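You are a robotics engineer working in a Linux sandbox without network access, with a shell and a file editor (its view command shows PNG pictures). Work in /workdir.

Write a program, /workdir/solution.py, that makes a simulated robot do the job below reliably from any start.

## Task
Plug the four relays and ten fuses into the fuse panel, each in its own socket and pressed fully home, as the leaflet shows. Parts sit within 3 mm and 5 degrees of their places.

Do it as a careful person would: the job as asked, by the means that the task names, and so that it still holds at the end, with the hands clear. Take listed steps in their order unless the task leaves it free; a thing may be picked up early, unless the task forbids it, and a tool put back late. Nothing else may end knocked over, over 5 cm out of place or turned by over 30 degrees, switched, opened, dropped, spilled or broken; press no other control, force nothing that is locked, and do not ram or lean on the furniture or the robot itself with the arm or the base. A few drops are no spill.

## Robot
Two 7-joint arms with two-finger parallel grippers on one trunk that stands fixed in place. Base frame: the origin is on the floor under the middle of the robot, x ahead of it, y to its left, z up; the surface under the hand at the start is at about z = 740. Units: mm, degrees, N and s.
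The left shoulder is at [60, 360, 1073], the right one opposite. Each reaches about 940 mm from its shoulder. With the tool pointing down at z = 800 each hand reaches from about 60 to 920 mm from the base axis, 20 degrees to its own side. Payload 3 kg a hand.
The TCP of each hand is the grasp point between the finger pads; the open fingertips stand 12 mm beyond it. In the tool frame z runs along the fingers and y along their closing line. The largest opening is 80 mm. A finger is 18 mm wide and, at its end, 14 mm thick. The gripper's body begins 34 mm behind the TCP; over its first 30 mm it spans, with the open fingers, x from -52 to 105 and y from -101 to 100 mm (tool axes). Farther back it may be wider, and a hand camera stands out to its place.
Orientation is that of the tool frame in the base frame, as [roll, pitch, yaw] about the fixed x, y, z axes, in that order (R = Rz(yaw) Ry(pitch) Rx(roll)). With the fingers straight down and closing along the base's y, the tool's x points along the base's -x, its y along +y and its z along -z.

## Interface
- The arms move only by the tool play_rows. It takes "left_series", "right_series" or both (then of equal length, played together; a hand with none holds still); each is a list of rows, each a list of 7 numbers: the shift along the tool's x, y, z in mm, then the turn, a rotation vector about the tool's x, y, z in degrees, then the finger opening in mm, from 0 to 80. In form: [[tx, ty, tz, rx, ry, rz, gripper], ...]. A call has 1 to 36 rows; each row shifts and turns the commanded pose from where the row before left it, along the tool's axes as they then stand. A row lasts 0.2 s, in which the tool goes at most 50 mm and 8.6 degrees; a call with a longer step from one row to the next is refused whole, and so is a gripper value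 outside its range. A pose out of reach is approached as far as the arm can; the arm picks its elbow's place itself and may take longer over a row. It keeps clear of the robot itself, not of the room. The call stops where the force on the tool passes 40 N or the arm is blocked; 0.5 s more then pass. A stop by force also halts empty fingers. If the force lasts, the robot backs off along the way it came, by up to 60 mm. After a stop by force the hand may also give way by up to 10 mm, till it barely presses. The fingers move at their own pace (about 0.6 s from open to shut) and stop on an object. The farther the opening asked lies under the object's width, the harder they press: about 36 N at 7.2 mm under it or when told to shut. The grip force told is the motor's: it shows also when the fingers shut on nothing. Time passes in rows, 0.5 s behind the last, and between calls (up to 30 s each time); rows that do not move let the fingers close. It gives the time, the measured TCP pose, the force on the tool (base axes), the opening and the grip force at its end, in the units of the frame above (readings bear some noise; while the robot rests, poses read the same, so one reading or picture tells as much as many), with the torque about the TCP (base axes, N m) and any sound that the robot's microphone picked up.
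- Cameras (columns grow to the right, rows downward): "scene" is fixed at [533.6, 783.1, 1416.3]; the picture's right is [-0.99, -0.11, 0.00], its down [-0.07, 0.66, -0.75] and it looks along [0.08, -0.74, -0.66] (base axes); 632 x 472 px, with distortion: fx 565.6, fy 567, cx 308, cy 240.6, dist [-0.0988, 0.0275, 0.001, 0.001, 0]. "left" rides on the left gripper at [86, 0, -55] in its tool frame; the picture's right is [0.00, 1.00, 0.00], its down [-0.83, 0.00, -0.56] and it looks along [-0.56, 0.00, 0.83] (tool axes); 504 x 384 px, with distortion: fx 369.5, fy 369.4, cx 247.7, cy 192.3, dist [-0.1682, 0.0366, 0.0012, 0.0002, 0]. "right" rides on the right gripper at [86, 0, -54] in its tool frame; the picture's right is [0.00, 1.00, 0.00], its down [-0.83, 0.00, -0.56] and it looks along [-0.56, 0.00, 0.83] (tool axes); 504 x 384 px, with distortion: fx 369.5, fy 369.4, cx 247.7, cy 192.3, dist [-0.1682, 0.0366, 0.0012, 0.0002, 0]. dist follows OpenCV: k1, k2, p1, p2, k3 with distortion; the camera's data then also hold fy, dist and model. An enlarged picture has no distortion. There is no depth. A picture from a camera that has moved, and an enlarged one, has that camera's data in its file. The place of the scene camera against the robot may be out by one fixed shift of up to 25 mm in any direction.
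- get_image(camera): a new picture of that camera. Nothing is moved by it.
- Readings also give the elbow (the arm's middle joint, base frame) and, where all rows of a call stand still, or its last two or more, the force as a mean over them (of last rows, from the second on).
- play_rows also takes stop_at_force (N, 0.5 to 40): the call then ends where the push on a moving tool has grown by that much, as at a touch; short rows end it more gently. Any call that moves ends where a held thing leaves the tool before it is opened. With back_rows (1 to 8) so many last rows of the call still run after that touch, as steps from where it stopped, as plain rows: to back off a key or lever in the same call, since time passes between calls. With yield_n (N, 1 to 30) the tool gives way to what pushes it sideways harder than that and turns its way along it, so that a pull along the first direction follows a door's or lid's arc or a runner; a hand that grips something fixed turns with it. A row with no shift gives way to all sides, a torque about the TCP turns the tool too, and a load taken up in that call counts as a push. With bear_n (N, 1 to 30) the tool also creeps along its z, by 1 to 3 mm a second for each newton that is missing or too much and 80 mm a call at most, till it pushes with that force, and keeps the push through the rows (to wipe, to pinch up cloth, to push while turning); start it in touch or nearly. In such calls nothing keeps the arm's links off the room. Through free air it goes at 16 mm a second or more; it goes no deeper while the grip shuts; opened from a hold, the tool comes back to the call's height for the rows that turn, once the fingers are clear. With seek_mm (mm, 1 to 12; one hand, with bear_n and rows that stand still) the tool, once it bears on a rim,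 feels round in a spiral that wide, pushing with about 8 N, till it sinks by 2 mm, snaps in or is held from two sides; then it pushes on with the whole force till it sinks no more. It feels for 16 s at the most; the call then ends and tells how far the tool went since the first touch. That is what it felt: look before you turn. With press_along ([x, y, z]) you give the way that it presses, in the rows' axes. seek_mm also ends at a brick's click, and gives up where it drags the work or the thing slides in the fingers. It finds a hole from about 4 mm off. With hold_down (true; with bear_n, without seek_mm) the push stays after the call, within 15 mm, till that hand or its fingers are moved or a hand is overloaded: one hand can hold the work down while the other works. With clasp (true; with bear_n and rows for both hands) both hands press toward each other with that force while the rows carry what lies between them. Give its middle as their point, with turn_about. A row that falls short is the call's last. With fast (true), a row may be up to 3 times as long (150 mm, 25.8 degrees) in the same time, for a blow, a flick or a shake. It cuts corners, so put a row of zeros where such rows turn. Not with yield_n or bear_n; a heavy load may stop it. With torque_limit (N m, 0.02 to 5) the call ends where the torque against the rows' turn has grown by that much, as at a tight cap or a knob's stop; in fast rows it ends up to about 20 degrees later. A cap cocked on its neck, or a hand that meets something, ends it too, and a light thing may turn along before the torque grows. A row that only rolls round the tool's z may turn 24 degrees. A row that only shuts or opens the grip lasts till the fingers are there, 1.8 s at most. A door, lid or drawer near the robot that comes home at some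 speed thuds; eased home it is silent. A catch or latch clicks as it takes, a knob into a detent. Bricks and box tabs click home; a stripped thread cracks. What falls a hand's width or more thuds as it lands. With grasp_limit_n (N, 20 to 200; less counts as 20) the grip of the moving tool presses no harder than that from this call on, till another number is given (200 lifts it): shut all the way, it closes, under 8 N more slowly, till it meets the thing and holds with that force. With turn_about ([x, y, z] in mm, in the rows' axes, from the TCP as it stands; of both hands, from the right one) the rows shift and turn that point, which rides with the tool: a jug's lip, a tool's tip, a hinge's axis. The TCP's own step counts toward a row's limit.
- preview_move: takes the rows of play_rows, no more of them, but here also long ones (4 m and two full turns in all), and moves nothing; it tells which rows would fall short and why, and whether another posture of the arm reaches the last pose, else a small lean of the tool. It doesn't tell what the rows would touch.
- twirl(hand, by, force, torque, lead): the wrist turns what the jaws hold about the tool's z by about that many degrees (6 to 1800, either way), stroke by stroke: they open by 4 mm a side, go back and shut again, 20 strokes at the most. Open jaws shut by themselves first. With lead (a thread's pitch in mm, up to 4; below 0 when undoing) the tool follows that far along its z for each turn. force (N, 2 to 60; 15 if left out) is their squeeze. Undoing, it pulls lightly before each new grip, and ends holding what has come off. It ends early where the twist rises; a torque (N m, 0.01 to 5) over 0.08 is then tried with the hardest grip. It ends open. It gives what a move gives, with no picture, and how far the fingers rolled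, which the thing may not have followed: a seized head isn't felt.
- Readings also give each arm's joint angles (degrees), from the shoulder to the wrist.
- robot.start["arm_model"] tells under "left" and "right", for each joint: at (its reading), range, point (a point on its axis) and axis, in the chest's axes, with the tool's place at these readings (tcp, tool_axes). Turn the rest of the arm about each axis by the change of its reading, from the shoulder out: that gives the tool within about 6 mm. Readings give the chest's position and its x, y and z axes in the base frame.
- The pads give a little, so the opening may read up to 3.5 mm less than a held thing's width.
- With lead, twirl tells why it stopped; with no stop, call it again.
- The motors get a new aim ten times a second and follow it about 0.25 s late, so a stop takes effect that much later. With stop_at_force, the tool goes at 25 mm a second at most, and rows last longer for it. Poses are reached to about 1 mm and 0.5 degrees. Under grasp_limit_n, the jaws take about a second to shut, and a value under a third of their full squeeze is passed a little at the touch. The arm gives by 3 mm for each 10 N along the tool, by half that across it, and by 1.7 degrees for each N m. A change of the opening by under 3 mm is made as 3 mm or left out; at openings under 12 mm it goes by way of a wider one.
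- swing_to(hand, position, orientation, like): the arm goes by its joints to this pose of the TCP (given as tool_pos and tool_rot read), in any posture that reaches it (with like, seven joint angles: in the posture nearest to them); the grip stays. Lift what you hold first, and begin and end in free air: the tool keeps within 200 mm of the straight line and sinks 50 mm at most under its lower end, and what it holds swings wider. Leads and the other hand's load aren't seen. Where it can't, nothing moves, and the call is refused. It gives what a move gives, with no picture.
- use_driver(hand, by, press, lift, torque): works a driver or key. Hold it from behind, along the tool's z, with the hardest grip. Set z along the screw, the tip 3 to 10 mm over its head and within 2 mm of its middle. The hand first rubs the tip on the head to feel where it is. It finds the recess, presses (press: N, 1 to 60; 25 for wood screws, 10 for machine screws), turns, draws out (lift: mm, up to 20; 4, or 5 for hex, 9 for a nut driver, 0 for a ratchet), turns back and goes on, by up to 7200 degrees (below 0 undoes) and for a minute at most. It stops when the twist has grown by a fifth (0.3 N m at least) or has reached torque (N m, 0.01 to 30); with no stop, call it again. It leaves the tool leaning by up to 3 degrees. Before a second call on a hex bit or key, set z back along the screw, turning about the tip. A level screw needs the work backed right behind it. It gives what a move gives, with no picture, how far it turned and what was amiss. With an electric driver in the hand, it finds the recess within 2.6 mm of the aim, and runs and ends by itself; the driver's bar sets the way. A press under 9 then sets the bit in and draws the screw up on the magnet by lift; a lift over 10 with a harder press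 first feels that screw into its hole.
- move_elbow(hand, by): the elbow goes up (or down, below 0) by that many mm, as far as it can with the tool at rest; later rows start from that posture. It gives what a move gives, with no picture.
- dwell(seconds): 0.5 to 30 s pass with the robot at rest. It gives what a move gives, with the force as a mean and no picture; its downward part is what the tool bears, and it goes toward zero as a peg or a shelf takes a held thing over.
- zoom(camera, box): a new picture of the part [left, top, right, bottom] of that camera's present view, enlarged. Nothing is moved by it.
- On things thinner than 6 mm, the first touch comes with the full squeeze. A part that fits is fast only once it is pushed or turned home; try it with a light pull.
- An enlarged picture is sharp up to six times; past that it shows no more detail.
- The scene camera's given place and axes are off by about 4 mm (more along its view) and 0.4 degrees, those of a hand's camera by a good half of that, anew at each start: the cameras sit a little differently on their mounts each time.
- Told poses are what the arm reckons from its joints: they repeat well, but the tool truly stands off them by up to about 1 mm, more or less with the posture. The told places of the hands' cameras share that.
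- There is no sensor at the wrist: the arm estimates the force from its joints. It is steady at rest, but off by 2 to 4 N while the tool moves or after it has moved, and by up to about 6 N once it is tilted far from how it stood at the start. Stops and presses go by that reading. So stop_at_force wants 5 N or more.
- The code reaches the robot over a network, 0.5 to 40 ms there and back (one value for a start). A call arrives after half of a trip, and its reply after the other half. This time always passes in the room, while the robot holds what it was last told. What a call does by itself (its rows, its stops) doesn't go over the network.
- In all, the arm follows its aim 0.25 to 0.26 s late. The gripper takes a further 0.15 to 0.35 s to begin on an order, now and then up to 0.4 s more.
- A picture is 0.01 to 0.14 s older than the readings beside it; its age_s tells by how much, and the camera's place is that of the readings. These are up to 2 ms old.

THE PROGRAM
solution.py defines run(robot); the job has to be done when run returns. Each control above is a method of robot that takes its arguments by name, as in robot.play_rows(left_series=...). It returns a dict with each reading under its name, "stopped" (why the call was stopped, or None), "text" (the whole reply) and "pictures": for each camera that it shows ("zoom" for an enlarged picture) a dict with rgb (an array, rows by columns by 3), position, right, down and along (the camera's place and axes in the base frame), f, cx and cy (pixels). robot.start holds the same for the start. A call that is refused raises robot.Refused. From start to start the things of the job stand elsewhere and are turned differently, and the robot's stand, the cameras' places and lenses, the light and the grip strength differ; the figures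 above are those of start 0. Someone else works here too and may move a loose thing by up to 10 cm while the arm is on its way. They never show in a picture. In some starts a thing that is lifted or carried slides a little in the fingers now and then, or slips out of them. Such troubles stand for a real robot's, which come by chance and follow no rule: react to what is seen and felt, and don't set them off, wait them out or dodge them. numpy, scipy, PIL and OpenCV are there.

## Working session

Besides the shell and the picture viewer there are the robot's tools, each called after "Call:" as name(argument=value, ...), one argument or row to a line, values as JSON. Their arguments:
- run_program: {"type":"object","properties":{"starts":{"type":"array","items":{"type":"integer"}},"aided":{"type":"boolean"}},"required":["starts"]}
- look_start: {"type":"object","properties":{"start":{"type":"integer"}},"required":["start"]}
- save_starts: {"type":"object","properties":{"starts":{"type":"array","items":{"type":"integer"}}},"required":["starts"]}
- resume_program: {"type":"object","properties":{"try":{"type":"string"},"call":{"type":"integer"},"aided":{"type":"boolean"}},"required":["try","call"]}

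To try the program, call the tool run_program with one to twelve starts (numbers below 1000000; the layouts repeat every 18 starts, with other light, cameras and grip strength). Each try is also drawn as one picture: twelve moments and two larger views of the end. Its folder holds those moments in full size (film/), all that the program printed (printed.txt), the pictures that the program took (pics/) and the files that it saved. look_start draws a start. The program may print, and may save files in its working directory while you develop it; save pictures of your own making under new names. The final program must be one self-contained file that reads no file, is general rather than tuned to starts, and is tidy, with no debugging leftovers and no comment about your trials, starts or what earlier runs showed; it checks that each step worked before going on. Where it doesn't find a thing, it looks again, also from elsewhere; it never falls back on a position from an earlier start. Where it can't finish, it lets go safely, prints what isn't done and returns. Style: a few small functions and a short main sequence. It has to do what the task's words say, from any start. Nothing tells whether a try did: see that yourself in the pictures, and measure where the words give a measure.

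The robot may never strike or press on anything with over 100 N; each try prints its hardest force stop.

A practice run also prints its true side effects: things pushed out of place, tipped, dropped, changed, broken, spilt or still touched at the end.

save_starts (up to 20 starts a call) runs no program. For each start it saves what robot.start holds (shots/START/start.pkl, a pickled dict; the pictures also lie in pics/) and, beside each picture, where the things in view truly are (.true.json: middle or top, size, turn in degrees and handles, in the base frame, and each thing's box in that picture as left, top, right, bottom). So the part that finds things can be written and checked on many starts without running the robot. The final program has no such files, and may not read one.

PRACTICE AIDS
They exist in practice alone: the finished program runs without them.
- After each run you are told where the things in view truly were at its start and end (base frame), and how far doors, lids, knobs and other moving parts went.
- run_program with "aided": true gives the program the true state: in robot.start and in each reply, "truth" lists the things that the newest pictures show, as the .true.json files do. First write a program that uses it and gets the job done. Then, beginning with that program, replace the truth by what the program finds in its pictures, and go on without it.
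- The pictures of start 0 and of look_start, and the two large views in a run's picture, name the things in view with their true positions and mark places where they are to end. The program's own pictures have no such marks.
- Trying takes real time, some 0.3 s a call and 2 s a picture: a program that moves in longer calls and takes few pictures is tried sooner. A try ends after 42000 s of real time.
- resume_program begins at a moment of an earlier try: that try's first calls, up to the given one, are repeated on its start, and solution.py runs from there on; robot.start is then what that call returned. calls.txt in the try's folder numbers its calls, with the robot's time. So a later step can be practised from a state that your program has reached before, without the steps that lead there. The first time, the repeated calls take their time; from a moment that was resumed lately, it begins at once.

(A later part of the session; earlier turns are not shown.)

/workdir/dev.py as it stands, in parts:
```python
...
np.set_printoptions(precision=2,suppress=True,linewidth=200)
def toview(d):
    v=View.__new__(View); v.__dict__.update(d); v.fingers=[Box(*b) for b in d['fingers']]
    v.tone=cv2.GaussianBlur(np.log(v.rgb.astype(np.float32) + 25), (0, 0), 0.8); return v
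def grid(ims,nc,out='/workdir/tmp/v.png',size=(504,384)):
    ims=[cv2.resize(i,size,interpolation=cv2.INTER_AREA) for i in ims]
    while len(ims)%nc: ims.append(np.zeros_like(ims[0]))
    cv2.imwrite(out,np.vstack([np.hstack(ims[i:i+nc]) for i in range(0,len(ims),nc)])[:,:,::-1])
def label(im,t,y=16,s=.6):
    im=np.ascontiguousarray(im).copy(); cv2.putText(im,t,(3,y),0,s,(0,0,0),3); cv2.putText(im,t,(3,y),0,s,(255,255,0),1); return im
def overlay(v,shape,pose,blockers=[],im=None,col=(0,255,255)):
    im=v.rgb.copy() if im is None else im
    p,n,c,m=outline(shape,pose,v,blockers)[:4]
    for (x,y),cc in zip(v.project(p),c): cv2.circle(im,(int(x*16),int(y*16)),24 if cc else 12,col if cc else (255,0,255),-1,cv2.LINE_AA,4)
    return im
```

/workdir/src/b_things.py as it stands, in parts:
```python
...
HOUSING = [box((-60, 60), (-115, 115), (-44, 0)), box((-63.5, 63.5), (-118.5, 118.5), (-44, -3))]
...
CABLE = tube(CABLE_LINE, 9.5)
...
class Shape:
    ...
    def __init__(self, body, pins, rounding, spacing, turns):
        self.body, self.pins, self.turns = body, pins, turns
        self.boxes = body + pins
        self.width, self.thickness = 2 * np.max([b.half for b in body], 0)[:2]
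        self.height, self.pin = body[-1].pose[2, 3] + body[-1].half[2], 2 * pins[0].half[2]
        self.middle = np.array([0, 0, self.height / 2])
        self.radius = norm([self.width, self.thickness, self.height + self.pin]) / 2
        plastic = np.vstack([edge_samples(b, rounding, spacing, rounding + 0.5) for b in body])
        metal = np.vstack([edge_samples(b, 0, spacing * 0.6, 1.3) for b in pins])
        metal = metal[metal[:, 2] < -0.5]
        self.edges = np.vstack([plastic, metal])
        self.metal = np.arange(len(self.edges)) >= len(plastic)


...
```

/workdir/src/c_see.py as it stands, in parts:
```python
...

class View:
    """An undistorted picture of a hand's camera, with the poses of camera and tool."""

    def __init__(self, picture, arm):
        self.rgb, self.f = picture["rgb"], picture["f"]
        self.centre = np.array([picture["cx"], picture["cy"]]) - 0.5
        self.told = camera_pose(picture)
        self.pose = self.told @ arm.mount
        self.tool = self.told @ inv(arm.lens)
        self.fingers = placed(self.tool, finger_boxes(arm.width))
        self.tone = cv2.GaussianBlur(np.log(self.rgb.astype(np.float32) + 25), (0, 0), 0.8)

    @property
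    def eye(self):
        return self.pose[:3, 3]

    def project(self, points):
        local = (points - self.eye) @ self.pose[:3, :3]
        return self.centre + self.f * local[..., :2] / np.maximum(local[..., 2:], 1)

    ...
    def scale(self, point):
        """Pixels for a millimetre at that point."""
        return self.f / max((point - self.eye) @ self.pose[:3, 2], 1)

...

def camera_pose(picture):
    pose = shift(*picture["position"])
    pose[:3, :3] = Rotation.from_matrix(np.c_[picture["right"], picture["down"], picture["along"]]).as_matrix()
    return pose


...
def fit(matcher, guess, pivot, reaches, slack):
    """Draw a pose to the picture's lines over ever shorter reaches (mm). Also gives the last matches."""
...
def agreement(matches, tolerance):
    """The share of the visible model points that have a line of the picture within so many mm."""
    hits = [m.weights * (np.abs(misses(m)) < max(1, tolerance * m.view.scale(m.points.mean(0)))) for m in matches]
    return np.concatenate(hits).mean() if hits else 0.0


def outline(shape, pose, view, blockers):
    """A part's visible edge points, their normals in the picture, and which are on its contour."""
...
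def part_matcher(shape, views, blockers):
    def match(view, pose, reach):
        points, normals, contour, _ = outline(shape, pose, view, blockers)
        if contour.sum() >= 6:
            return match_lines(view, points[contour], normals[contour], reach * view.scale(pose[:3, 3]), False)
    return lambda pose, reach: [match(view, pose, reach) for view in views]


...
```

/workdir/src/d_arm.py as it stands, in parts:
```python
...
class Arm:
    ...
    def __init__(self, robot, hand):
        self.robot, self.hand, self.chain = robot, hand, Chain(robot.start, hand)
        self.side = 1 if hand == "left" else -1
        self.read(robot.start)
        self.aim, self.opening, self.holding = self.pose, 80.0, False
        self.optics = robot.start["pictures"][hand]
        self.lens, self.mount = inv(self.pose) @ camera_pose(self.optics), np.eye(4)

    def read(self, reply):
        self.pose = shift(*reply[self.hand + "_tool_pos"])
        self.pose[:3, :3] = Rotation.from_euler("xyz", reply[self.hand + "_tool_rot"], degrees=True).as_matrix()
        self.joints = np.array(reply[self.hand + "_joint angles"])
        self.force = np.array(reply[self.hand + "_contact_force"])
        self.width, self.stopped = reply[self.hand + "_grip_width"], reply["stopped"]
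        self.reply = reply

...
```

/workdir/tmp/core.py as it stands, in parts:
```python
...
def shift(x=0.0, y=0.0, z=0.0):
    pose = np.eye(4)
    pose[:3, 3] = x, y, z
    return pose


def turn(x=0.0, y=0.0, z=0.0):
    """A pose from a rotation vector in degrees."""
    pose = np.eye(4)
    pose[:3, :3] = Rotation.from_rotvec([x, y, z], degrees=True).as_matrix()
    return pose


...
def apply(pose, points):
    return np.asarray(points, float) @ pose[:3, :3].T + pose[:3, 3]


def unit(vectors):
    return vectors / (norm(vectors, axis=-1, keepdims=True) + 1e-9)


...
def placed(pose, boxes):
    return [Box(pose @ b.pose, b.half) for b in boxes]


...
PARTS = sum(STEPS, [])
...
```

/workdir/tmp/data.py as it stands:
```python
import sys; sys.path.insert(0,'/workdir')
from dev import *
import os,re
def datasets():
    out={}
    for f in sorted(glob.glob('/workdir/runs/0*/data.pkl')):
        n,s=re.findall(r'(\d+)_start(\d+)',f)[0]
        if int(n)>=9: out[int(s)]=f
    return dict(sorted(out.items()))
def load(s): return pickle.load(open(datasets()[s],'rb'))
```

Call:
run_program(
  starts=[8,10,13,16,17],
  aided=true,
)

```text
start 8: the program ran to its end; ended at 135 s after 105 calls; force stops 0; side effects: none; picture: runs/012_start8/film.png
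truly, at the start (base frame, mm): black relay middle [580.0, 471.0, 754.0], turned 147.0 degrees; green relay middle [390.0, 239.0, 754.0], turned 24.0 degrees; grey relay middle [719.0, 278.0, 754.0], turned 79.0 degrees; yellow relay middle [690.0, 479.0, 754.0], turned -63.0 degrees; blue maxi fuse middle [706.0, -67.0, 744.0], turned 175.0 degrees; orange maxi fuse middle [743.0, -167.0, 744.0], turned -8.0 degrees; green maxi fuse middle [648.0, -290.0, 744.0], turned -157.0 degrees; red maxi fuse middle [452.0, -292.0, 744.0], turned 101.0 degrees; yellow blade fuse middle [666.0, -147.0, 743.0], turned 166.0 degrees; red blade fuse middle [392.0, -83.0, 743.0], turned -104.0 degrees; green blade fuse middle [459.0, -220.0, 743.0], turned -84.0 degrees; brown blade fuse middle [459.0, -49.0, 743.0], turned 66.0 degrees; purple blade fuse middle [417.0, 50.0, 743.0], turned -146.0 degrees; fuse holder middle [585.0, -175.0, 749.0], turned -90.0 degrees; relay holder middle [585.0, 355.0, 749.0], turned -90.0 degrees; leaflet middle [860.0, 213.0, 873.0], turned -89.0 degrees
truly, at the end (base frame, mm): black relay middle [580.0, 471.0, 754.0], turned 147.0 degrees; green relay middle [390.0, 239.0, 754.0], turned 24.0 degrees; grey relay middle [719.0, 278.0, 754.0], turned 79.0 degrees; yellow relay middle [690.0, 479.0, 754.0], turned -63.0 degrees; blue maxi fuse middle [706.0, -67.0, 744.0], turned 175.0 degrees; orange maxi fuse middle [743.0, -167.0, 744.0], turned -8.0 degrees; green maxi fuse middle [648.0, -290.0, 744.0], turned -157.0 degrees; red maxi fuse middle [452.0, -292.0, 744.0], turned 101.0 degrees; yellow blade fuse middle [666.0, -147.0, 743.0], turned 166.0 degrees; red blade fuse middle [392.0, -83.0, 743.0], turned -104.0 degrees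; green blade fuse middle [459.0, -220.0, 743.0], turned -84.0 degrees; brown blade fuse middle [459.0, -49.0, 743.0], turned 66.0 degrees; blue blade fuse middle [577.0, -291.0, 743.0], turned 66.0 degrees; purple blade fuse middle [417.0, 50.0, 743.0], turned -146.0 degrees; relay holder middle [585.0, 355.0, 749.0], turned -90.0 degrees
panel [583.41  98.58 790.47   0.07  -0.1    0.33] 0.99379027
touch True [553.1 128.5 802.1] [-0.1 -1.7  0.4]
cal [1.33 2.17 0.98 0.18 0.   0.07] [585.06  99.92 790.1    0.02  -0.01   0.16]
grey relay [134.43 177.69 -36.2 ] out of reach
touch True [554.8  70.1 802.4] [ 0.7 -1.3  0.4]
cal [-0.76 -1.86 -2.18 -0.13  0.05  0.01] [584.38 101.31 790.38   0.02  -0.01  -0.14]

start 10: the program ran to its end; ended at 144 s after 103 calls; force stops 0; side effects: none; picture: runs/012_start10/film.png
truly, at the start (base frame, mm): black relay middle [602.0, 49.0, 760.0], turned 179.0 degrees; green relay middle [819.0, 100.0, 754.0], turned 95.0 degrees; grey relay middle [803.0, 167.0, 754.0], turned 18.0 degrees; yellow relay middle [741.0, 363.0, 754.0], turned 45.0 degrees; blue maxi fuse middle [841.0, -252.0, 744.0], turned -134.0 degrees; orange maxi fuse middle [703.0, -475.0, 744.0], turned 176.0 degrees; green maxi fuse middle [770.0, -46.0, 750.0], turned -3.0 degrees; red maxi fuse middle [477.0, -201.0, 744.0], turned -69.0 degrees; yellow blade fuse middle [490.0, -126.0, 743.0], turned -15.0 degrees; red blade fuse middle [571.0, -343.0, 743.0], turned 42.0 degrees; green blade fuse middle [510.0, -70.0, 743.0], turned 112.0 degrees; brown blade fuse middle [548.0, -142.0, 743.0], turned 103.0 degrees; blue blade fuse middle [595.0, -39.0, 752.0], turned 76.0 degrees; purple blade fuse middle [818.0, -392.0,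 743.0], turned -119.0 degrees; fuse holder middle [685.0, -275.0, 749.0], turned -90.0 degrees; relay holder middle [685.0, 255.0, 749.0], turned -90.0 degrees
truly, at the end (base frame, mm): black relay middle [602.0, 49.0, 760.0], turned 179.0 degrees; green relay middle [819.0, 100.0, 754.0], turned 95.0 degrees; grey relay middle [803.0, 167.0, 754.0], turned 18.0 degrees; yellow relay middle [741.0, 363.0, 754.0], turned 45.0 degrees; blue maxi fuse middle [841.0, -252.0, 744.0], turned -134.0 degrees; orange maxi fuse middle [703.0, -475.0, 744.0], turned 176.0 degrees; red maxi fuse middle [477.0, -201.0, 744.0], turned -69.0 degrees; yellow blade fuse middle [490.0, -126.0, 743.0], turned -15.0 degrees; red blade fuse middle [571.0, -343.0, 743.0], turned 42.0 degrees; green blade fuse middle [510.0, -70.0, 743.0], turned 112.0 degrees; brown blade fuse middle [548.0, -142.0, 743.0], turned 103.0 degrees; blue blade fuse middle [595.0, -39.0, 752.0], turned 76.0 degrees; purple blade fuse middle [818.0, -392.0, 743.0], turned -119.0 degrees
panel [685.11  -1.56 793.37   0.21  -0.1    0.15] 0.97484016
touch True [654.9  28.2 802.5] [-1.2 -1.4  2.9]
cal [ 1.69 -1.13  2.89 -0.15 -0.04 -0.04] [686.41  -0.52 790.51   0.     0.     0.07]
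green relay [132.71 100.36 -36.51] out of reach
touch True [656.5 -30.4 802.4] [-0.3  1.5  1.5]
cal [-0.79  0.85 -6.97  0.08 -0.02 -0.01] [684.47  -1.29 790.38  -0.    -0.    -0.24]
blue maxi fuse [ 157.58 -250.05  -46.39] out of reach

start 13: the program ran to its end; ended at 139 s after 105 calls; force stops 0; side effects: none; picture: runs/012_start13/film.png
truly, at the start (base frame, mm): black relay middle [558.0, 131.0, 754.0], turned 115.0 degrees; green relay middle [920.0, 212.0, 754.0], turned 93.0 degrees; grey relay middle [528.0, 22.0, 754.0], turned -107.0 degrees; yellow relay middle [846.0, 143.0, 754.0], turned 139.0 degrees; blue maxi fuse middle [612.0, -214.0, 744.0], turned -37.0 degrees; orange maxi fuse middle [789.0, -460.0, 744.0], turned -14.0 degrees; green maxi fuse middle [617.0, -418.0, 744.0], turned 23.0 degrees; red maxi fuse middle [839.0, -277.0, 744.0], turned -90.0 degrees; yellow blade fuse middle [607.0, -58.0, 743.0], turned 179.0 degrees; red blade fuse middle [611.0, -131.0, 743.0], turned 14.0 degrees; brown blade fuse middle [583.0, -4.0, 743.0], turned 117.0 degrees; blue blade fuse middle [850.0, -363.0, 743.0], turned -154.0 degrees; purple blade fuse middle [529.0, -245.0, 743.0], turned -12.0 degrees; relay holder middle [735.0, 205.0, 749.0], turned -90.0 degrees; fuse holder middle [735.0, -325.0, 749.0], turned -90.0 degrees
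truly, at the end (base frame, mm): black relay middle [558.0, 131.0, 754.0], turned 115.0 degrees; green relay middle [920.0, 212.0, 754.0], turned 93.0 degrees; grey relay middle [528.0, 22.0, 754.0], turned -107.0 degrees; yellow relay middle [846.0, 143.0, 754.0], turned 139.0 degrees; blue maxi fuse middle [612.0, -214.0, 744.0], turned -37.0 degrees; orange maxi fuse middle [789.0, -460.0, 744.0], turned -14.0 degrees; green maxi fuse middle [617.0, -418.0, 744.0], turned 23.0 degrees; red maxi fuse middle [839.0, -277.0, 744.0], turned -90.0 degrees; yellow blade fuse middle [607.0, -58.0, 743.0], turned 179.0 degrees; red blade fuse middle [611.0, -131.0, 743.0], turned 14.0 degrees; green blade fuse middle [810.0, -98.0, 749.0], turned -15.0 degrees; brown blade fuse middle [583.0, -4.0, 743.0], turned 117.0 degrees; blue blade fuse middle [850.0, -363.0, 743.0], turned -154.0 degrees; purple blade fuse middle [529.0, -245.0, 743.0], turned -12.0 degrees
panel [738.61 -50.1  787.14  -0.1    0.2   -0.14] 0.9358744
touch True [708.7 -20.1 802. ] [0.7 0.1 0.3]
cal [-1.46 -1.26 -4.36 -0.02  0.1   0.05] [735.87 -50.55 789.99  -0.    -0.    -0.15]
green relay [183.46 263.02 -35.99] out of reach
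touch True [706.2 -80.3 803. ] [0.4 0.2 0.4]
cal [ 0.24  2.79 -0.46  0.2   0.13  0.03] [735.11 -50.24 790.99  -0.    -0.02  -0.22]

start 16: the program ran to its end; ended at 132 s after 103 calls; force stops 0; side effects: none; picture: runs/012_start16/film.png
truly, at the start (base frame, mm): black relay middle [448.0, 57.0, 754.0], turned 150.0 degrees; green relay middle [466.0, 122.0, 754.0], turned 154.0 degrees; grey relay middle [710.0, 84.0, 754.0], turned -10.0 degrees; yellow relay middle [601.0, 389.0, 754.0], turned 41.0 degrees; blue maxi fuse middle [376.0, -170.0, 744.0], turned 38.0 degrees; orange maxi fuse middle [694.0, -194.0, 744.0], turned -94.0 degrees; green maxi fuse middle [729.0, -125.0, 744.0], turned 178.0 degrees; red maxi fuse middle [529.0, -135.0, 750.0], turned -76.0 degrees; yellow blade fuse middle [651.0, -141.0, 749.0], turned -80.0 degrees; red blade fuse middle [805.0, -281.0, 743.0], turned -11.0 degrees; green blade fuse middle [557.0, -423.0, 743.0], turned -85.0 degrees; brown blade fuse middle [399.0, -111.0, 743.0], turned 138.0 degrees; blue blade fuse middle [724.0, -358.0, 743.0], turned 163.0 degrees; purple blade fuse middle [617.0, -180.0, 743.0], turned 134.0 degrees; relay holder middle [585.0, 255.0, 749.0], turned -90.0 degrees; fuse holder middle [585.0, -275.0, 749.0], turned -90.0 degrees
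truly, at the end (base frame, mm): black relay middle [448.0, 57.0, 754.0], turned 150.0 degrees; green relay middle [466.0, 122.0, 754.0], turned 154.0 degrees; grey relay middle [710.0, 84.0, 754.0], turned -10.0 degrees; yellow relay middle [601.0, 389.0, 754.0], turned 41.0 degrees; blue maxi fuse middle [376.0, -170.0, 744.0], turned 38.0 degrees; orange maxi fuse middle [694.0, -194.0, 744.0], turned -94.0 degrees; green maxi fuse middle [729.0, -125.0, 744.0], turned 178.0 degrees; red maxi fuse middle [529.0, -135.0, 750.0], turned -76.0 degrees; yellow blade fuse middle [651.0, -141.0, 749.0], turned -80.0 degrees; red blade fuse middle [805.0, -281.0, 743.0], turned -11.0 degrees; green blade fuse middle [557.0, -423.0, 743.0], turned -85.0 degrees; brown blade fuse middle [399.0, -111.0, 743.0], turned 138.0 degrees; blue blade fuse middle [724.0, -358.0, 743.0], turned 163.0 degrees; purple blade fuse middle [617.0, -180.0, 743.0], turned 134.0 degrees; fuse holder middle [585.0, -275.0, 749.0], turned -90.0 degrees; relay holder middle [585.0, 255.0, 749.0], turned -90.0 degrees
panel [585.69  -3.9  786.45  -0.03  -0.16  -0.08] 0.9990901
touch True [555.9  26.2 801.9] [-0.8  0.9  1.1]
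cal [ 1.79 -0.65 -4.62 -0.03  0.12 -0.01] [583.77  -1.64 789.89  -0.    -0.    -0.12]
touch True [553.5 -31.3 802.3] [0.3 1.  1.1]
cal [ 1.71  0.82 -3.19  0.07  0.13 -0.01] [584.65   0.83 790.29  -0.01  -0.01  -0.06]
red blade fuse [ 220.65 -281.58  -47.37] out of reach

start 17: the program ran to its end; ended at 135 s after 101 calls; force stops 0; side effects: none; picture: runs/012_start17/film.png
truly, at the start (base frame, mm): black relay middle [836.0, 336.0, 754.0], turned -68.0 degrees; green relay middle [589.0, 319.0, 754.0], turned 46.0 degrees; grey relay middle [476.0, 266.0, 754.0], turned 105.0 degrees; yellow relay middle [553.0, 116.0, 754.0], turned -91.0 degrees; blue maxi fuse middle [547.0, 6.0, 744.0], turned 120.0 degrees; orange maxi fuse middle [846.0, -118.0, 744.0], turned 56.0 degrees; green maxi fuse middle [780.0, -255.0, 744.0], turned -2.0 degrees; red maxi fuse middle [820.0, -49.0, 744.0], turned -79.0 degrees; yellow blade fuse middle [574.0, -165.0, 743.0], turned 123.0 degrees; red blade fuse middle [775.0, -141.0, 743.0], turned -168.0 degrees; green blade fuse middle [791.0, -95.0, 743.0], turned -71.0 degrees; brown blade fuse middle [817.0, 246.0, 743.0], turned 139.0 degrees; blue blade fuse middle [725.0, -326.0, 743.0], turned 43.0 degrees; purple blade fuse middle [653.0, 13.0, 749.0], turned -103.0 degrees; fuse holder middle [685.0, -125.0, 749.0], turned -90.0 degrees; relay holder middle [685.0, 405.0, 749.0], turned -90.0 degrees
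truly, at the end (base frame, mm): black relay middle [836.0, 336.0, 754.0], turned -68.0 degrees; green relay middle [589.0, 319.0, 754.0], turned 46.0 degrees; grey relay middle [476.0, 266.0, 754.0], turned 105.0 degrees; yellow relay middle [553.0, 116.0, 754.0], turned -91.0 degrees; blue maxi fuse middle [547.0, 6.0, 744.0], turned 120.0 degrees; orange maxi fuse middle [846.0, -118.0, 744.0], turned 56.0 degrees; green maxi fuse middle [780.0, -255.0, 744.0], turned -2.0 degrees; red maxi fuse middle [820.0, -49.0, 744.0], turned -79.0 degrees; yellow blade fuse middle [574.0, -165.0, 743.0], turned 123.0 degrees; red blade fuse middle [775.0, -141.0, 743.0], turned -168.0 degrees; green blade fuse middle [791.0, -95.0, 743.0], turned -71.0 degrees; brown blade fuse middle [817.0, 246.0, 743.0], turned 139.0 degrees; blue blade fuse middle [725.0, -326.0, 743.0], turned 43.0 degrees; purple blade fuse middle [653.0, 13.0, 749.0], turned -103.0 degrees; relay holder middle [685.0, 405.0, 749.0], turned -90.0 degrees
panel [685.53 149.7  792.6    0.07  -0.12   0.06] 0.9727842
touch True [655.8 179.9 802.9] [ 0.7 -0.8  0.9]
cal [ 0.54 -1.25  0.91  0.16  0.02  0.03] [683.87 150.35 790.91  -0.    -0.01   0.04]
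black relay [152.26 185.53 -36.92] out of reach
touch True [653.8 120.1 802.5] [-0.4  1.5  1.3]
cal [-2.76  1.5  -6.19  0.03 -0.1  -0.01] [685.89 150.93 790.48  -0.    -0.01   0.12]
orange maxi fuse [ 159.52 -269.27  -46.51] out of reach
red maxi fuse [ 133.67 -200.22  -46.51] out of reach
```

```bash
cd /workdir && python3 -c "import matplotlib; print(matplotlib.__version__)"; cat > tmp/t4.py <<'E'
import sys; sys.path.insert(0,'/workdir/tmp')
from data import *
from collections import defaultdict
def feat(rgb):
    l=np.log(np.asarray(rgb,float)+12); return np.stack([l[...,0]-l[...,1],l[...,1]-l[...,2],l.mean(-1)],-1)
S=defaultdict(list); W=[]
for s in datasets():
    d=load(s); panel=d['panel']
    wood={}
    for k,h in enumerate('lr'):
        v=d['survey'][0 if k==0 else 5]; px=feat(v['rgb'][20:200]).reshape(-1,3); wood[h]=np.median(px,0)
    print(s,wood['l'],wood['r'],len(d['survey']))
    for name,t,vs in d['close']:
        h='l' if apply(inv(panel),t['centre'])[1]>-.01 else 'r'
        for v in map(toview,vs):
            yaw=np.radians(t['yaw']); c=np.array(t['centre'])-np.array([np.cos(yaw),np.sin(yaw),0])*(5.5 if 'relay' in name else 6 if 'maxi' in name else 3)
            if t['tilt']!=90: continue
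            x,y=v.project(c).round().astype(int); r=int(v.scale(c)*1.5)
            f=feat(np.median(v.rgb[y-r:y+r,x-r:x+r].reshape(-1,3),0))
            F=feat(cv2.blur(v.rgb,(3,3))).reshape(-1,3); near=norm(F[:,:2]-wood[h][:2],axis=1)<.15
            w=np.median(F[near],0)
            S[name.split()[0]+' '+name.split()[1]].append(np.r_[f[:2]-wood[h][:2],f[2]-w[2],f[2]]); W.append(np.r_[w[:2]-wood[h][:2],w[2]])
for n,a in S.items():
    a=np.array(a); print('%-13s'%n,len(a),'min',a.min(0),'med',np.median(a,0),'max',a.max(0))
W=np.array(W); print('wood',W.min(0),W.max(0),W.std(0))
E
python3 tmp/t4.py
```

```text
0 [0.13 0.19 5.22] [0.12 0.2  5.14] 10
1 [0.12 0.19 5.11] [0.12 0.19 5.09] 10
2 [0.1  0.21 5.19] [0.06 0.17 5.07] 10
3 [0.12 0.18 5.19] [0.08 0.16 5.22] 10
4 [0.1  0.16 5.18] [0.18 0.21 5.18] 10
5 [0.08 0.11 5.49] [0.1  0.11 5.25] 10
6 [0.08 0.17 5.28] [0.08 0.16 5.31] 10
7 [0.11 0.19 5.26] [0.14 0.22 5.13] 10
8 [0.03 0.08 5.43] [0.1  0.13 5.33] 10
9 [0.07 0.18 5.39] [0.12 0.2  5.28] 10
10 [0.03 0.1  5.22] [0.07 0.12 5.16] 10
11 [0.07 0.09 5.37] [0.12 0.14 5.18] 10
12 [0.09 0.15 5.24] [0.1  0.15 5.15] 10
13 [0.15 0.21 5.21] [0.12 0.19 5.07] 10
14 [0.13 0.23 5.3 ] [0.11 0.25 5.21] 10
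15 [0.14 0.21 5.28] [0.17 0.22 5.06] 10
16 [0.11 0.19 5.32] [0.12 0.18 5.18] 10
17 [0.12 0.18 5.25] [0.09 0.16 5.15] 10
black relay   30 min [-0.13 -0.2  -1.04  3.72] med [-0.11 -0.18 -0.67  4.4 ] max [-0.07 -0.15 -0.39  4.83]
green relay   26 min [-1.03  0.25 -0.69  4.21] med [-0.87  0.4  -0.34  4.73] max [-0.67  0.5  -0.17  4.94]
grey relay    33 min [-0.15 -0.23 -0.39  4.63] med [-0.13 -0.21  0.1   5.11] max [-0.11 -0.18  0.21  5.41]
yellow relay  32 min [-0.1   0.69 -0.38  4.48] med [ 0.03  1.09 -0.06  4.95] max [0.06 1.54 0.19 5.3 ]
blue maxi     31 min [-1.07 -0.8  -1.15  3.93] med [-0.78 -0.74 -0.3   4.6 ] max [ 0.05 -0.03  0.2   5.28]
orange maxi   33 min [ 0.18 -0.01 -0.56  4.27] med [ 0.47  0.87 -0.23  4.66] max [0.52 1.13 0.23 5.12]
green maxi    30 min [nan nan nan nan] med [nan nan nan nan] max [nan nan nan nan]
red maxi      29 min [ 0.17 -0.19 -0.81  3.95] med [ 1.14 -0.05 -0.52  4.41] max [1.3  0.01 0.28 5.38]
yellow blade  33 min [-0.08 -0.02 -0.48  4.11] med [ 0.04  1.13 -0.11  4.79] max [0.12 2.47 0.52 5.51]
red blade     35 min [ 0.31 -0.19 -0.76  4.04] med [ 1.08 -0.07 -0.5   4.45] max [1.39 0.02 0.33 5.21]
green blade   31 min [-1.12 -0.12 -0.9   3.72] med [-0.96  0.47 -0.41  4.51] max [-0.23  0.56  0.6   5.41]
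brown blade   35 min [-0.04 -0.16 -0.69  4.07] med [ 0.3   0.22 -0.49  4.47] max [0.33 0.32 0.36 5.41]
blue blade    33 min [-0.93 -0.78 -0.65  3.96] med [-0.75 -0.73 -0.29  4.69] max [-0.6  -0.68 -0.18  4.95]
purple blade  36 min [-0.08 -0.99 -0.7   4.16] med [ 0.34 -0.89 -0.15  4.79] max [ 0.41 -0.05  0.51  5.52]
wood [-0.02 -0.03  3.88] [0.03 0.06 5.37] [0.01 0.01 0.18]Traceback (most recent call last):
  File "<string>", line 1, in <module>
    import matplotlib; print(matplotlib.__version__)
    ^^^^^^^^^^^^^^^^^
ModuleNotFoundError: No module named 'matplotlib'
numpy/_core/fromnumeric.py:3860: RuntimeWarning: Mean of empty slice.
  return _methods._mean(a, axis=axis, dtype=dtype,
numpy/_core/_methods.py:136: RuntimeWarning: invalid value encountered in divide
  ret = um.true_divide(
```

```bash
cd /workdir && python3 - <<'E'
s=open('src/c_see.py').read()
s=s.replace('''        self.tone = cv2.GaussianBlur(np.log(self.rgb.astype(np.float32) + 25), (0, 0), 0.8)
''','''        self.tone = cv2.GaussianBlur(np.log(self.rgb.astype(np.float32) + 25), (0, 0), 0.8)
        logs = np.log(cv2.GaussianBlur(self.rgb.astype(np.float32), (0, 0), 0.7) + 12)
        self.chroma, self.light, self.cast = -np.diff(logs, axis=2), logs.mean(2), arm.cast
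''')
s=s.replace('''def camera_pose(''','''def likeness(view, colour):
    """For each pixel, from 0 to 1, how much it looks like that colour."""
    chroma = view.chroma - view.cast.astype(np.float32)
    if colour in HUES:
        hue = np.float32(HUES[colour])
        depth = np.clip(chroma @ hue / (hue @ hue), *((0.9, 1.1) if colour == "wood" else (0.75, 1.6)))[..., None]
        return np.exp(-(norm(chroma - depth * hue, axis=2) / (0.07 + 0.16 * norm(hue) * depth[..., 0])) ** 4)
    wood = likeness(view, "wood") > 0.5
    light = view.light - (np.median(view.light[wood]) if wood.mean() > 0.05 else 5.2)
    plain = np.clip(2.2 - 13 * (chroma @ unit(np.float32(HUES["wood"]))), 0, 1) * (norm(chroma, axis=2) < 0.3)
    low, high = GREYS[colour]
    return plain * np.clip(np.minimum(light - low, high - light) / 0.2 + 0.5, 0, 1)


def camera_pose(''')
s=s.replace('''class View:''','''# Colours as log(red / green) and log(green / blue); greys as log brightness against the table's wood.
HUES = {"wood": (0.12, 0.19), "green": (-0.78, 0.62), "yellow": (0.15, 1.25), "blue": (-0.65, -0.54),
        "orange": (0.59, 1.05), "red": (1.2, 0.14), "brown": (0.43, 0.42), "purple": (0.46, -0.69)}
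GREYS = {"black": (-3, -0.35), "grey": (-0.55, 0.45), "metal": (-0.55, 3), "white": (-0.3, 3)}


class View:''')
s+='''

# ---------------------------------------------------------------- finding a part's pose

def clues(view, part, near):
    """Small maps: edge strength in eight directions, then the likeness to the part's colour and to metal."""
    zoom = min(1.0, 1.5 / view.scale(near))

    def shrunk(image):
        return cv2.resize(image, None, fx=zoom, fy=zoom, interpolation=cv2.INTER_AREA)

    down, right = np.gradient(shrunk(view.tone), axis=(0, 1))
    total = np.sqrt((down ** 2 + right ** 2).sum(2)) + 1e-6
    maps = []
    for angle in np.arange(8) * np.pi / 8:
        across = norm(right * np.cos(angle) + down * np.sin(angle), axis=2)
        maps.append(cv2.dilate(np.tanh(across / 0.07) * (across / total) ** 6, np.ones((2, 2))))
    maps = [cv2.GaussianBlur(np.roll(m, (0, 0), (0, 1)), (0, 0), 0.6) for m in maps]
    return np.float32(maps + [shrunk(likeness(view, part.colour)), shrunk(likeness(view, "metal"))]), zoom


def stencil(shape, pose, view, blockers):
    """What a part in this pose should show in the clue maps: pixels, the map of each, and weights."""
    points, normals, contour, metal = outline(shape, pose, view, blockers)
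    pixels, scale = view.project(points), view.scale(pose[:3, 3])
    rim, tips = contour & ~metal, contour & metal
    ways = np.round(np.arctan2(normals[:, 1], normals[:, 0]) / (np.pi / 8)).astype(int) % 8
    parts = [(pixels[rim], ways[rim], 1.0), (pixels[tips], ways[tips], 0.6),
             (pixels[rim] - 1.5 * scale * normals[rim], 8, 1.0), (pixels[rim] + 1.5 * scale * normals[rim], 8, -0.7),
             (pixels[tips] - 0.4 * scale * normals[tips], 9, 0.4)]
    count = max(rim.sum(), 25)
    return (np.vstack([p for p, _, _ in parts]), np.concatenate([np.broadcast_to(m, len(p)) for p, m, _ in parts]),
            np.concatenate([np.full(len(p), w / count) for p, _, w in parts]))
'''
open('src/c_see.py','w').write(s)
s=open('src/d_arm.py').read()
s=s.replace("self.lens, self.mount = inv(self.pose) @ camera_pose(self.optics), np.eye(4)","self.lens, self.mount, self.cast = inv(self.pose) @ camera_pose(self.optics), np.eye(4), np.zeros(2)")
open('src/d_arm.py','w').write(s)
s=open('dev.py').read()
s=s.replace("def toview(d):","def toview(d,cast=None):").replace("(0, 0), 0.8); return v","""(0, 0), 0.8)
    logs = np.log(cv2.GaussianBlur(v.rgb.astype(np.float32), (0, 0), 0.7) + 12)
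    v.chroma, v.light = -np.diff(logs, axis=2), logs.mean(2)
    v.cast=cast if cast is not None else d.get('cast',np.zeros(2)); return v""")
open('dev.py','w').write(s)
E
cat >> tmp/data.py <<'E'
def full(s):
    d=load(s); casts=[np.median(toview(d['survey'][k]).chroma.reshape(-1,2),0)-HUES['wood'] for k in (0,5)]
    d['sv']=[toview(v,casts[k//5]) for k,v in enumerate(d['survey'])]
    d['cl']=[(n,t,[toview(v,casts[0 if apply(inv(d['panel']),t['centre'])[1]>-.01 else 1]) for v in vs]) for n,t,vs in d['close']]
    return d
BYNAME={p.name:p for p in PARTS}
E
cat > tmp/t5.py <<'E'
import sys; sys.path.insert(0,'/workdir/tmp')
from data import *
ims=[]
for s,names in ((10,['black relay','grey relay','brown blade fuse']),(8,['grey relay','brown blade fuse']),(14,['blue maxi fuse','grey relay']),(3,['black relay'])):
    d=full(s)
    for n,t,vs in d['cl']:
        if n in names:
            v=vs[-1]; C=likeness(v,BYNAME[n].colour); M=likeness(v,'metal'); W=likeness(v,'wood')
            ims+=[label(v.rgb,f'{s} {n}'),np.uint8(255*np.dstack([C,M,W]))]
grid(ims,4,size=(440,335))
E
python3 tmp/t5.py
```

```text
(no output)
```

View /workdir/tmp/v.png

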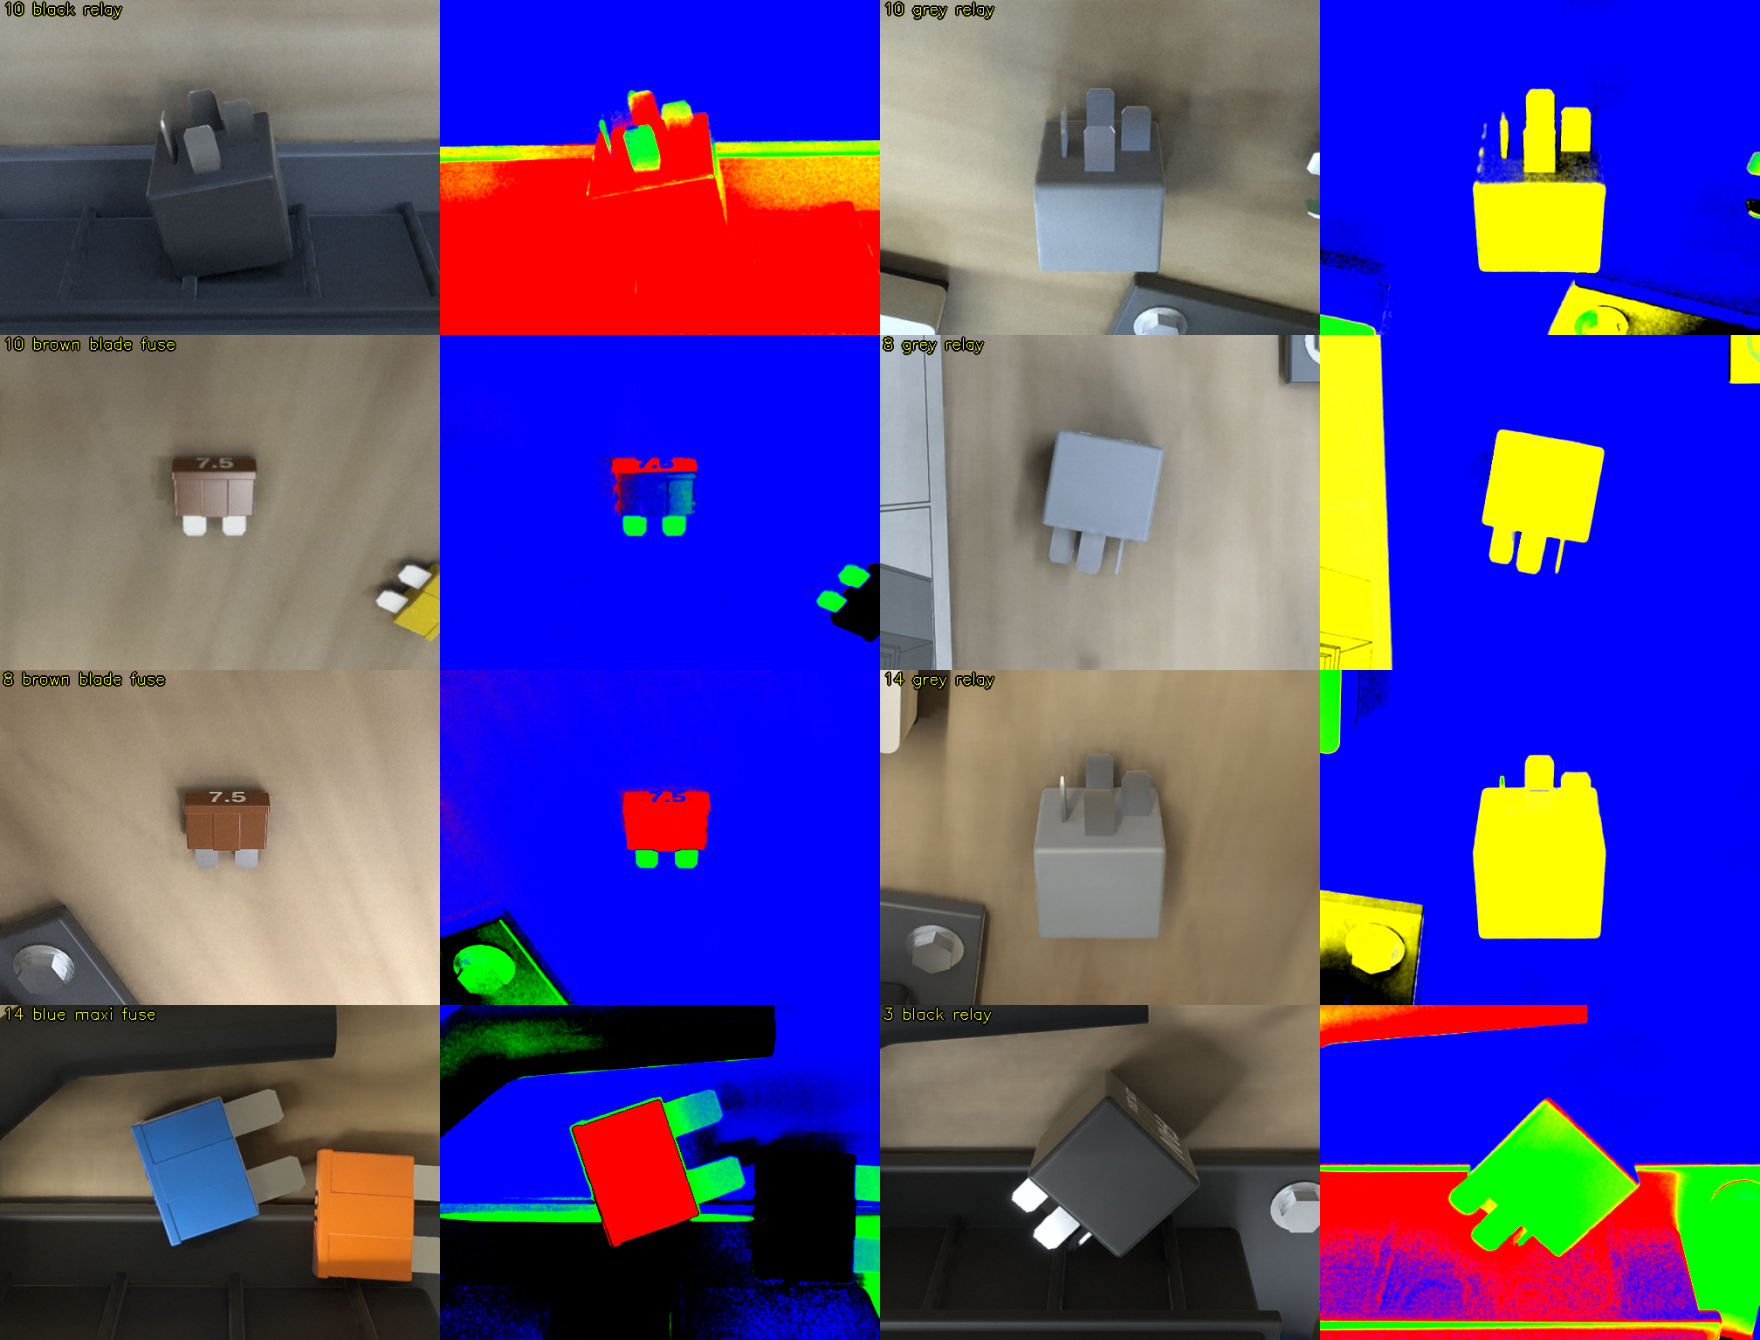

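```bash
cd /workdir && python3 - <<'E'
s=open('src/c_see.py').read()
s=s.replace('GREYS = {"black": (-3, -0.35), "grey": (-0.55, 0.45)','GREYS = {"black": (-3, -0.15), "grey": (-0.65, 0.45)')
i=s.index('# ---------------------------------------------------------------- finding a part')
s=s[:i]
open('src/c_see.py','w').write(s)
open('src/d_locate.py','w').write('''
# ---------------------------------------------------------------- a part's pose from close pictures

class Clues:
    """Small maps of a view: edge strength in eight directions, then likeness to the part's colour and to metal."""

    PAD = 40

    def __init__(self, view, part, near, blockers, fineness):
        self.view, self.shape, self.blockers = view, part.shape, blockers
        self.zoom = min(1.0, fineness / view.scale(near))
        down, right = np.gradient(self.shrunk(view.tone), axis=(0, 1))
        total = np.sqrt((down ** 2 + right ** 2).sum(2)) + 1e-6
        maps = []
        for angle in np.arange(8) * np.pi / 8:
            across = norm(right * np.cos(angle) + down * np.sin(angle), axis=2)
            maps.append(cv2.GaussianBlur(np.tanh(across / 0.06) * (across / total) ** 6, (0, 0), 0.6))
        maps += [self.shrunk(likeness(view, colour)) for colour in (part.colour, "metal")]
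        self.maps = np.pad(np.float32(maps), [(0, 0), (self.PAD,) * 2, (self.PAD,) * 2])

    def shrunk(self, image):
        return cv2.resize(image, None, fx=self.zoom, fy=self.zoom, interpolation=cv2.INTER_AREA)

    def scores(self, pose, offsets):
        """How well the maps bear out the part at this pose, moved by each of the offsets."""
        points, normals, contour, metal = outline(self.shape, pose, self.view, self.blockers)
        middle = apply(pose, self.shape.middle)
        pixels, outward = self.view.project(points), normals * self.view.scale(middle)
        rim, pins = contour & ~metal, contour & metal
        ways = np.round(np.arctan2(normals[:, 1], normals[:, 0]) / (np.pi / 8)).astype(int) % 8
        probes = [(rim, 0, ways, 1.0), (pins, 0, ways, 0.7), (rim, -1.5, 8, 0.6), (rim, 1.5, 8, -0.5), (pins, -0.5, 9, 0.2)]
        spots = np.vstack([(pixels + out * outward)[which] for which, out, _, _ in probes])
        layers = np.concatenate([np.broadcast_to(layer, len(pixels))[which] for which, _, layer, _ in probes])
        weights = np.concatenate([np.full(which.sum(), weight, np.float32) for which, _, _, weight in probes])
        moves = np.round((self.view.project(middle + offsets) - self.view.project(middle)) * self.zoom).astype(int)
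        moves, back = np.unique(np.clip(moves, 9 - self.PAD, self.PAD - 9) @ [1, self.maps.shape[2]], return_inverse=True)
        x, y = (np.round((spots + 0.5) * self.zoom - 0.5).astype(int) + self.PAD).T
        cells = np.ravel_multi_index((layers, y, x), self.maps.shape, mode="clip")
        found = weights @ self.maps.take(cells[:, None] + moves, mode="clip") - 0.35 * (rim.sum() + 0.7 * pins.sum())
        return found[back] / self.shape.rim


def lying(shape):
    """The poses in which a part rests on the level z = 0 with its middle over the origin."""
    sides = [turn(y=90) @ turn(z=roll) for roll in (90, 0, 270, 180)[:4 // len(shape.turns)]]
    turned = [rest @ shift(*-shape.middle) for rest in sides + [turn(x=180), np.eye(4)]]
    return [shift(z=-lowest(shape, rest)) @ rest for rest in turned]


def lowest(shape, pose):
    return min((b.pose[2, 3] - np.abs(b.pose[2, :3]) @ b.half) for b in placed(pose, shape.boxes))


def refine(part, views, guess, blockers, slack):
    reaches = (3, 3, 2, 2, 1.5, 1, 0.7, 0.5)
    return fit(part_matcher(part.shape, views, blockers), guess, part.shape.middle, reaches, slack)


def locate(part, views, foot, blockers):
    """The pose of a part that lies about the point foot, and the share of its outline that the views confirm."""
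    coarse = [Clues(view, part, foot, blockers, 1.2) for view in views]
    offsets = np.array(list(itertools.product(range(-10, 11), range(-10, 11), (0, 3, 6))))
    guesses = []
    for rest, yaw in itertools.product(lying(part.shape), range(0, 360, 9)):
        pose = shift(*foot) @ turn(z=yaw) @ rest
        scores = sum(clues.scores(pose, offsets) for clues in coarse) - 0.002 * offsets[:, 2]
        guesses.append((scores.max(), shift(*offsets[scores.argmax()]) @ pose))
    guesses.sort(key=lambda guess: -guess[0])
    fine = [Clues(view, part, foot, blockers, 2.5) for view in views]

    def score(pose):
        return np.mean([clues.scores(pose, np.zeros((1, 3))) for clues in fine])

    slack = (4, 4, 3, 8, 8, 8)
    best = max((refine(part, views, guess, blockers, slack)[0] for _, guess in guesses[:8]), key=score)
    about = shift(*part.shape.middle)
    flips = [best @ about @ turn(*flip) @ inv(about) for flip in part.shape.flips]
    best = max([best] + [refine(part, views, guess, blockers, slack)[0] for guess in flips], key=score)
    return best, score(best), agreement(refine(part, views, best, blockers, slack)[1], 0.5)
''')
import os; os.rename('src/d_arm.py','src/f_arm.py')
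s=open('src/b_things.py').read()
s=s.replace("        self.edges = np.vstack([plastic, metal])","""        self.edges, self.rim = np.vstack([plastic, metal]), 2 * (self.width + self.height) / spacing
        self.flips = [(180, 0, 0)] + ([] if len(turns) > 1 else [(0, 0, 90), (0, 0, 180), (0, 0, 270)])""")
open('src/b_things.py','w').write(s)
E
cat > tmp/t6.py <<'E'
import sys; sys.path.insert(0,'/workdir/tmp')
from data import *
from multiprocessing import Pool
nv=int(sys.argv[1]); SS=[int(a) for a in sys.argv[2:]] or list(range(18))
def job(s):
    cv2.setNumThreads(1)
    d=full(s); out=[]; rng=np.random.default_rng(s)
    bl=placed(d['panel'],HOUSING+CABLE)
    for n,t,vs in d['cl']:
        if not vs: continue
        part=BYNAME[n]; foot=np.r_[np.array(t['centre'][:2])+rng.uniform(-3,3,2),740.3]
        t0=time.time(); pose,sc,ag=locate(part,vs[:nv],foot,bl); dt=time.time()-t0
        c=apply(pose,[0,0,(part.shape.height-part.shape.pin)/2]); err=c-t['centre']
        pin=-pose[:3,2]; dy=(np.degrees(np.arctan2(pin[1],pin[0]))-t['yaw']+180)%360-180; tilt=np.degrees(np.arccos(pose[2,2]))
        up=pose[2,:3]
        ims=[label(label(overlay(v,part.shape,pose,bl),f'{s} {n} {sc:.2f} {ag:.2f}'),f'{np.round(err,1)} {dy:.0f} {tilt-t["tilt"]:.0f} {np.round(up,1)}',375) for v in vs]
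        out.append((s,n,err,dy,tilt-t['tilt'],up,sc,ag,dt,ims,pose))
    return out
if __name__=='__main__':
    R=sum(Pool(2).map(job,SS),[]); pickle.dump(R,open(f'/workdir/tmp/loc{nv}.pkl','wb'))
    bad=[]
    for s,n,err,dy,dt_,up,sc,ag,dt,ims,_ in R:
        if norm(err)>3 or abs(dy)>5 or abs(dt_)>5 or ('relay' in n and up[1]>-.9) or ag<.7:
            print(s,n,err,round(dy),round(dt_),up,round(sc,2),round(ag,2)); bad+=ims[:2]+[ims[0]*0]*(2-len(ims))
    E=np.array([r[2] for r in R]); print(len(R),'med err',np.median(E,0),np.median(np.abs(E),0),'time',np.mean([r[8] for r in R]),'ag',np.percentile([r[7] for r in R],[1,10,50]),'sc',np.percentile([r[6] for r in R],[1,10,50]))
    if bad: grid(bad[:30],6,size=(330,251))
E
OMP_NUM_THREADS=1 OPENBLAS_NUM_THREADS=1 python3 tmp/t6.py 2 0 3 10 14
```

```text
0 blue maxi fuse [ 0.67  1.57 -0.37] 94 0 [0.01 1.   0.01] 1.34 0.98
0 red blade fuse [-0.42  0.32  0.28] 0 18 [-0.02  0.95 -0.31] 1.37 0.83
0 brown blade fuse [ 0.16 -1.14 -0.1 ] 0 7 [-0.06  0.99 -0.12] 1.43 0.98
0 purple blade fuse [ 0.42  0.28 -1.24] -32 -7 [0.01 0.99 0.11] 1.3 0.74
3 grey relay [-0.19 -0.31 -0.64] -91 -1 [-0.29 -0.96 -0.01] 1.56 0.84
3 black relay [-1.02 -1.7  -1.82] 134 1 [ 0.18 -0.97 -0.19] 1.23 0.8
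3 blue maxi fuse [-0.19 -0.76 -0.07] -96 0 [-0.02  1.    0.  ] 1.71 0.98
3 orange maxi fuse [ 1.09 -0.25 -1.68] -1 5 [-0.01  1.   -0.09] 1.57 0.95
3 yellow blade fuse [ 0.8  -0.6  -0.95] -93 2 [-0.02  1.   -0.04] 1.35 0.95
3 green blade fuse [ 0.94 -0.68 -1.2 ] 1 12 [ 0.07  0.98 -0.2 ] 1.42 0.82
3 brown blade fuse [ 1.1  -0.77 -1.97] -1 8 [-0.03  0.99 -0.13] 1.19 0.92
3 purple blade fuse [ 1.14 -1.3  -0.34] 0 20 [ 0.01  0.94 -0.34] 1.39 0.92
10 black relay [ 1.27 -0.5   0.26] 13 0 [ 0.   -1.    0.01] 1.08 0.91
10 red maxi fuse [-0.29 -0.59 -1.23] -1 6 [-0.02  1.   -0.1 ] 1.41 0.9
10 yellow blade fuse [-0.34 -1.06 -1.  ] -1 17 [ 0.01  0.96 -0.29] 1.5 0.88
10 green blade fuse [-0.32 -0.97 -1.53] 1 12 [-0.    0.98 -0.21] 1.11 0.69
10 brown blade fuse [-0.45 -0.79 -2.48] 1 13 [-0.03  0.97 -0.23] 1.33 0.87
10 blue blade fuse [ 0.49 -0.53 -2.38] 107 15 [ 0.11 -0.03 -0.99] 0.96 0.98
14 blue maxi fuse [ 0.22 -1.79 -0.44] -72 -2 [0.19 0.98 0.1 ] 1.66 0.86
14 orange maxi fuse [-0.95 -1.18  0.24] -93 0 [ 0.42  0.91 -0.02] 1.56 0.99
14 green maxi fuse [-0.41 -0.85 -1.97] 180 1 [ 0.    1.   -0.08] 1.6 0.97
14 yellow blade fuse [-1.23 -1.15 -3.22] -1 7 [-0.01  0.99 -0.12] 1.32 0.93
14 green blade fuse [-1.4  -1.58 -3.76] 0 3 [ 0.06  1.   -0.06] 1.48 1.0
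14 brown blade fuse [-0.56 -0.34 -3.22] -1 14 [-0.02  0.97 -0.24] 1.42 0.88
56 med err [ 0.19 -0.6  -0.78] [0.65 0.73 0.87] time 1.2977693676948547 ag [0.69 0.8  0.94] sc [1.02 1.28 1.57]
```

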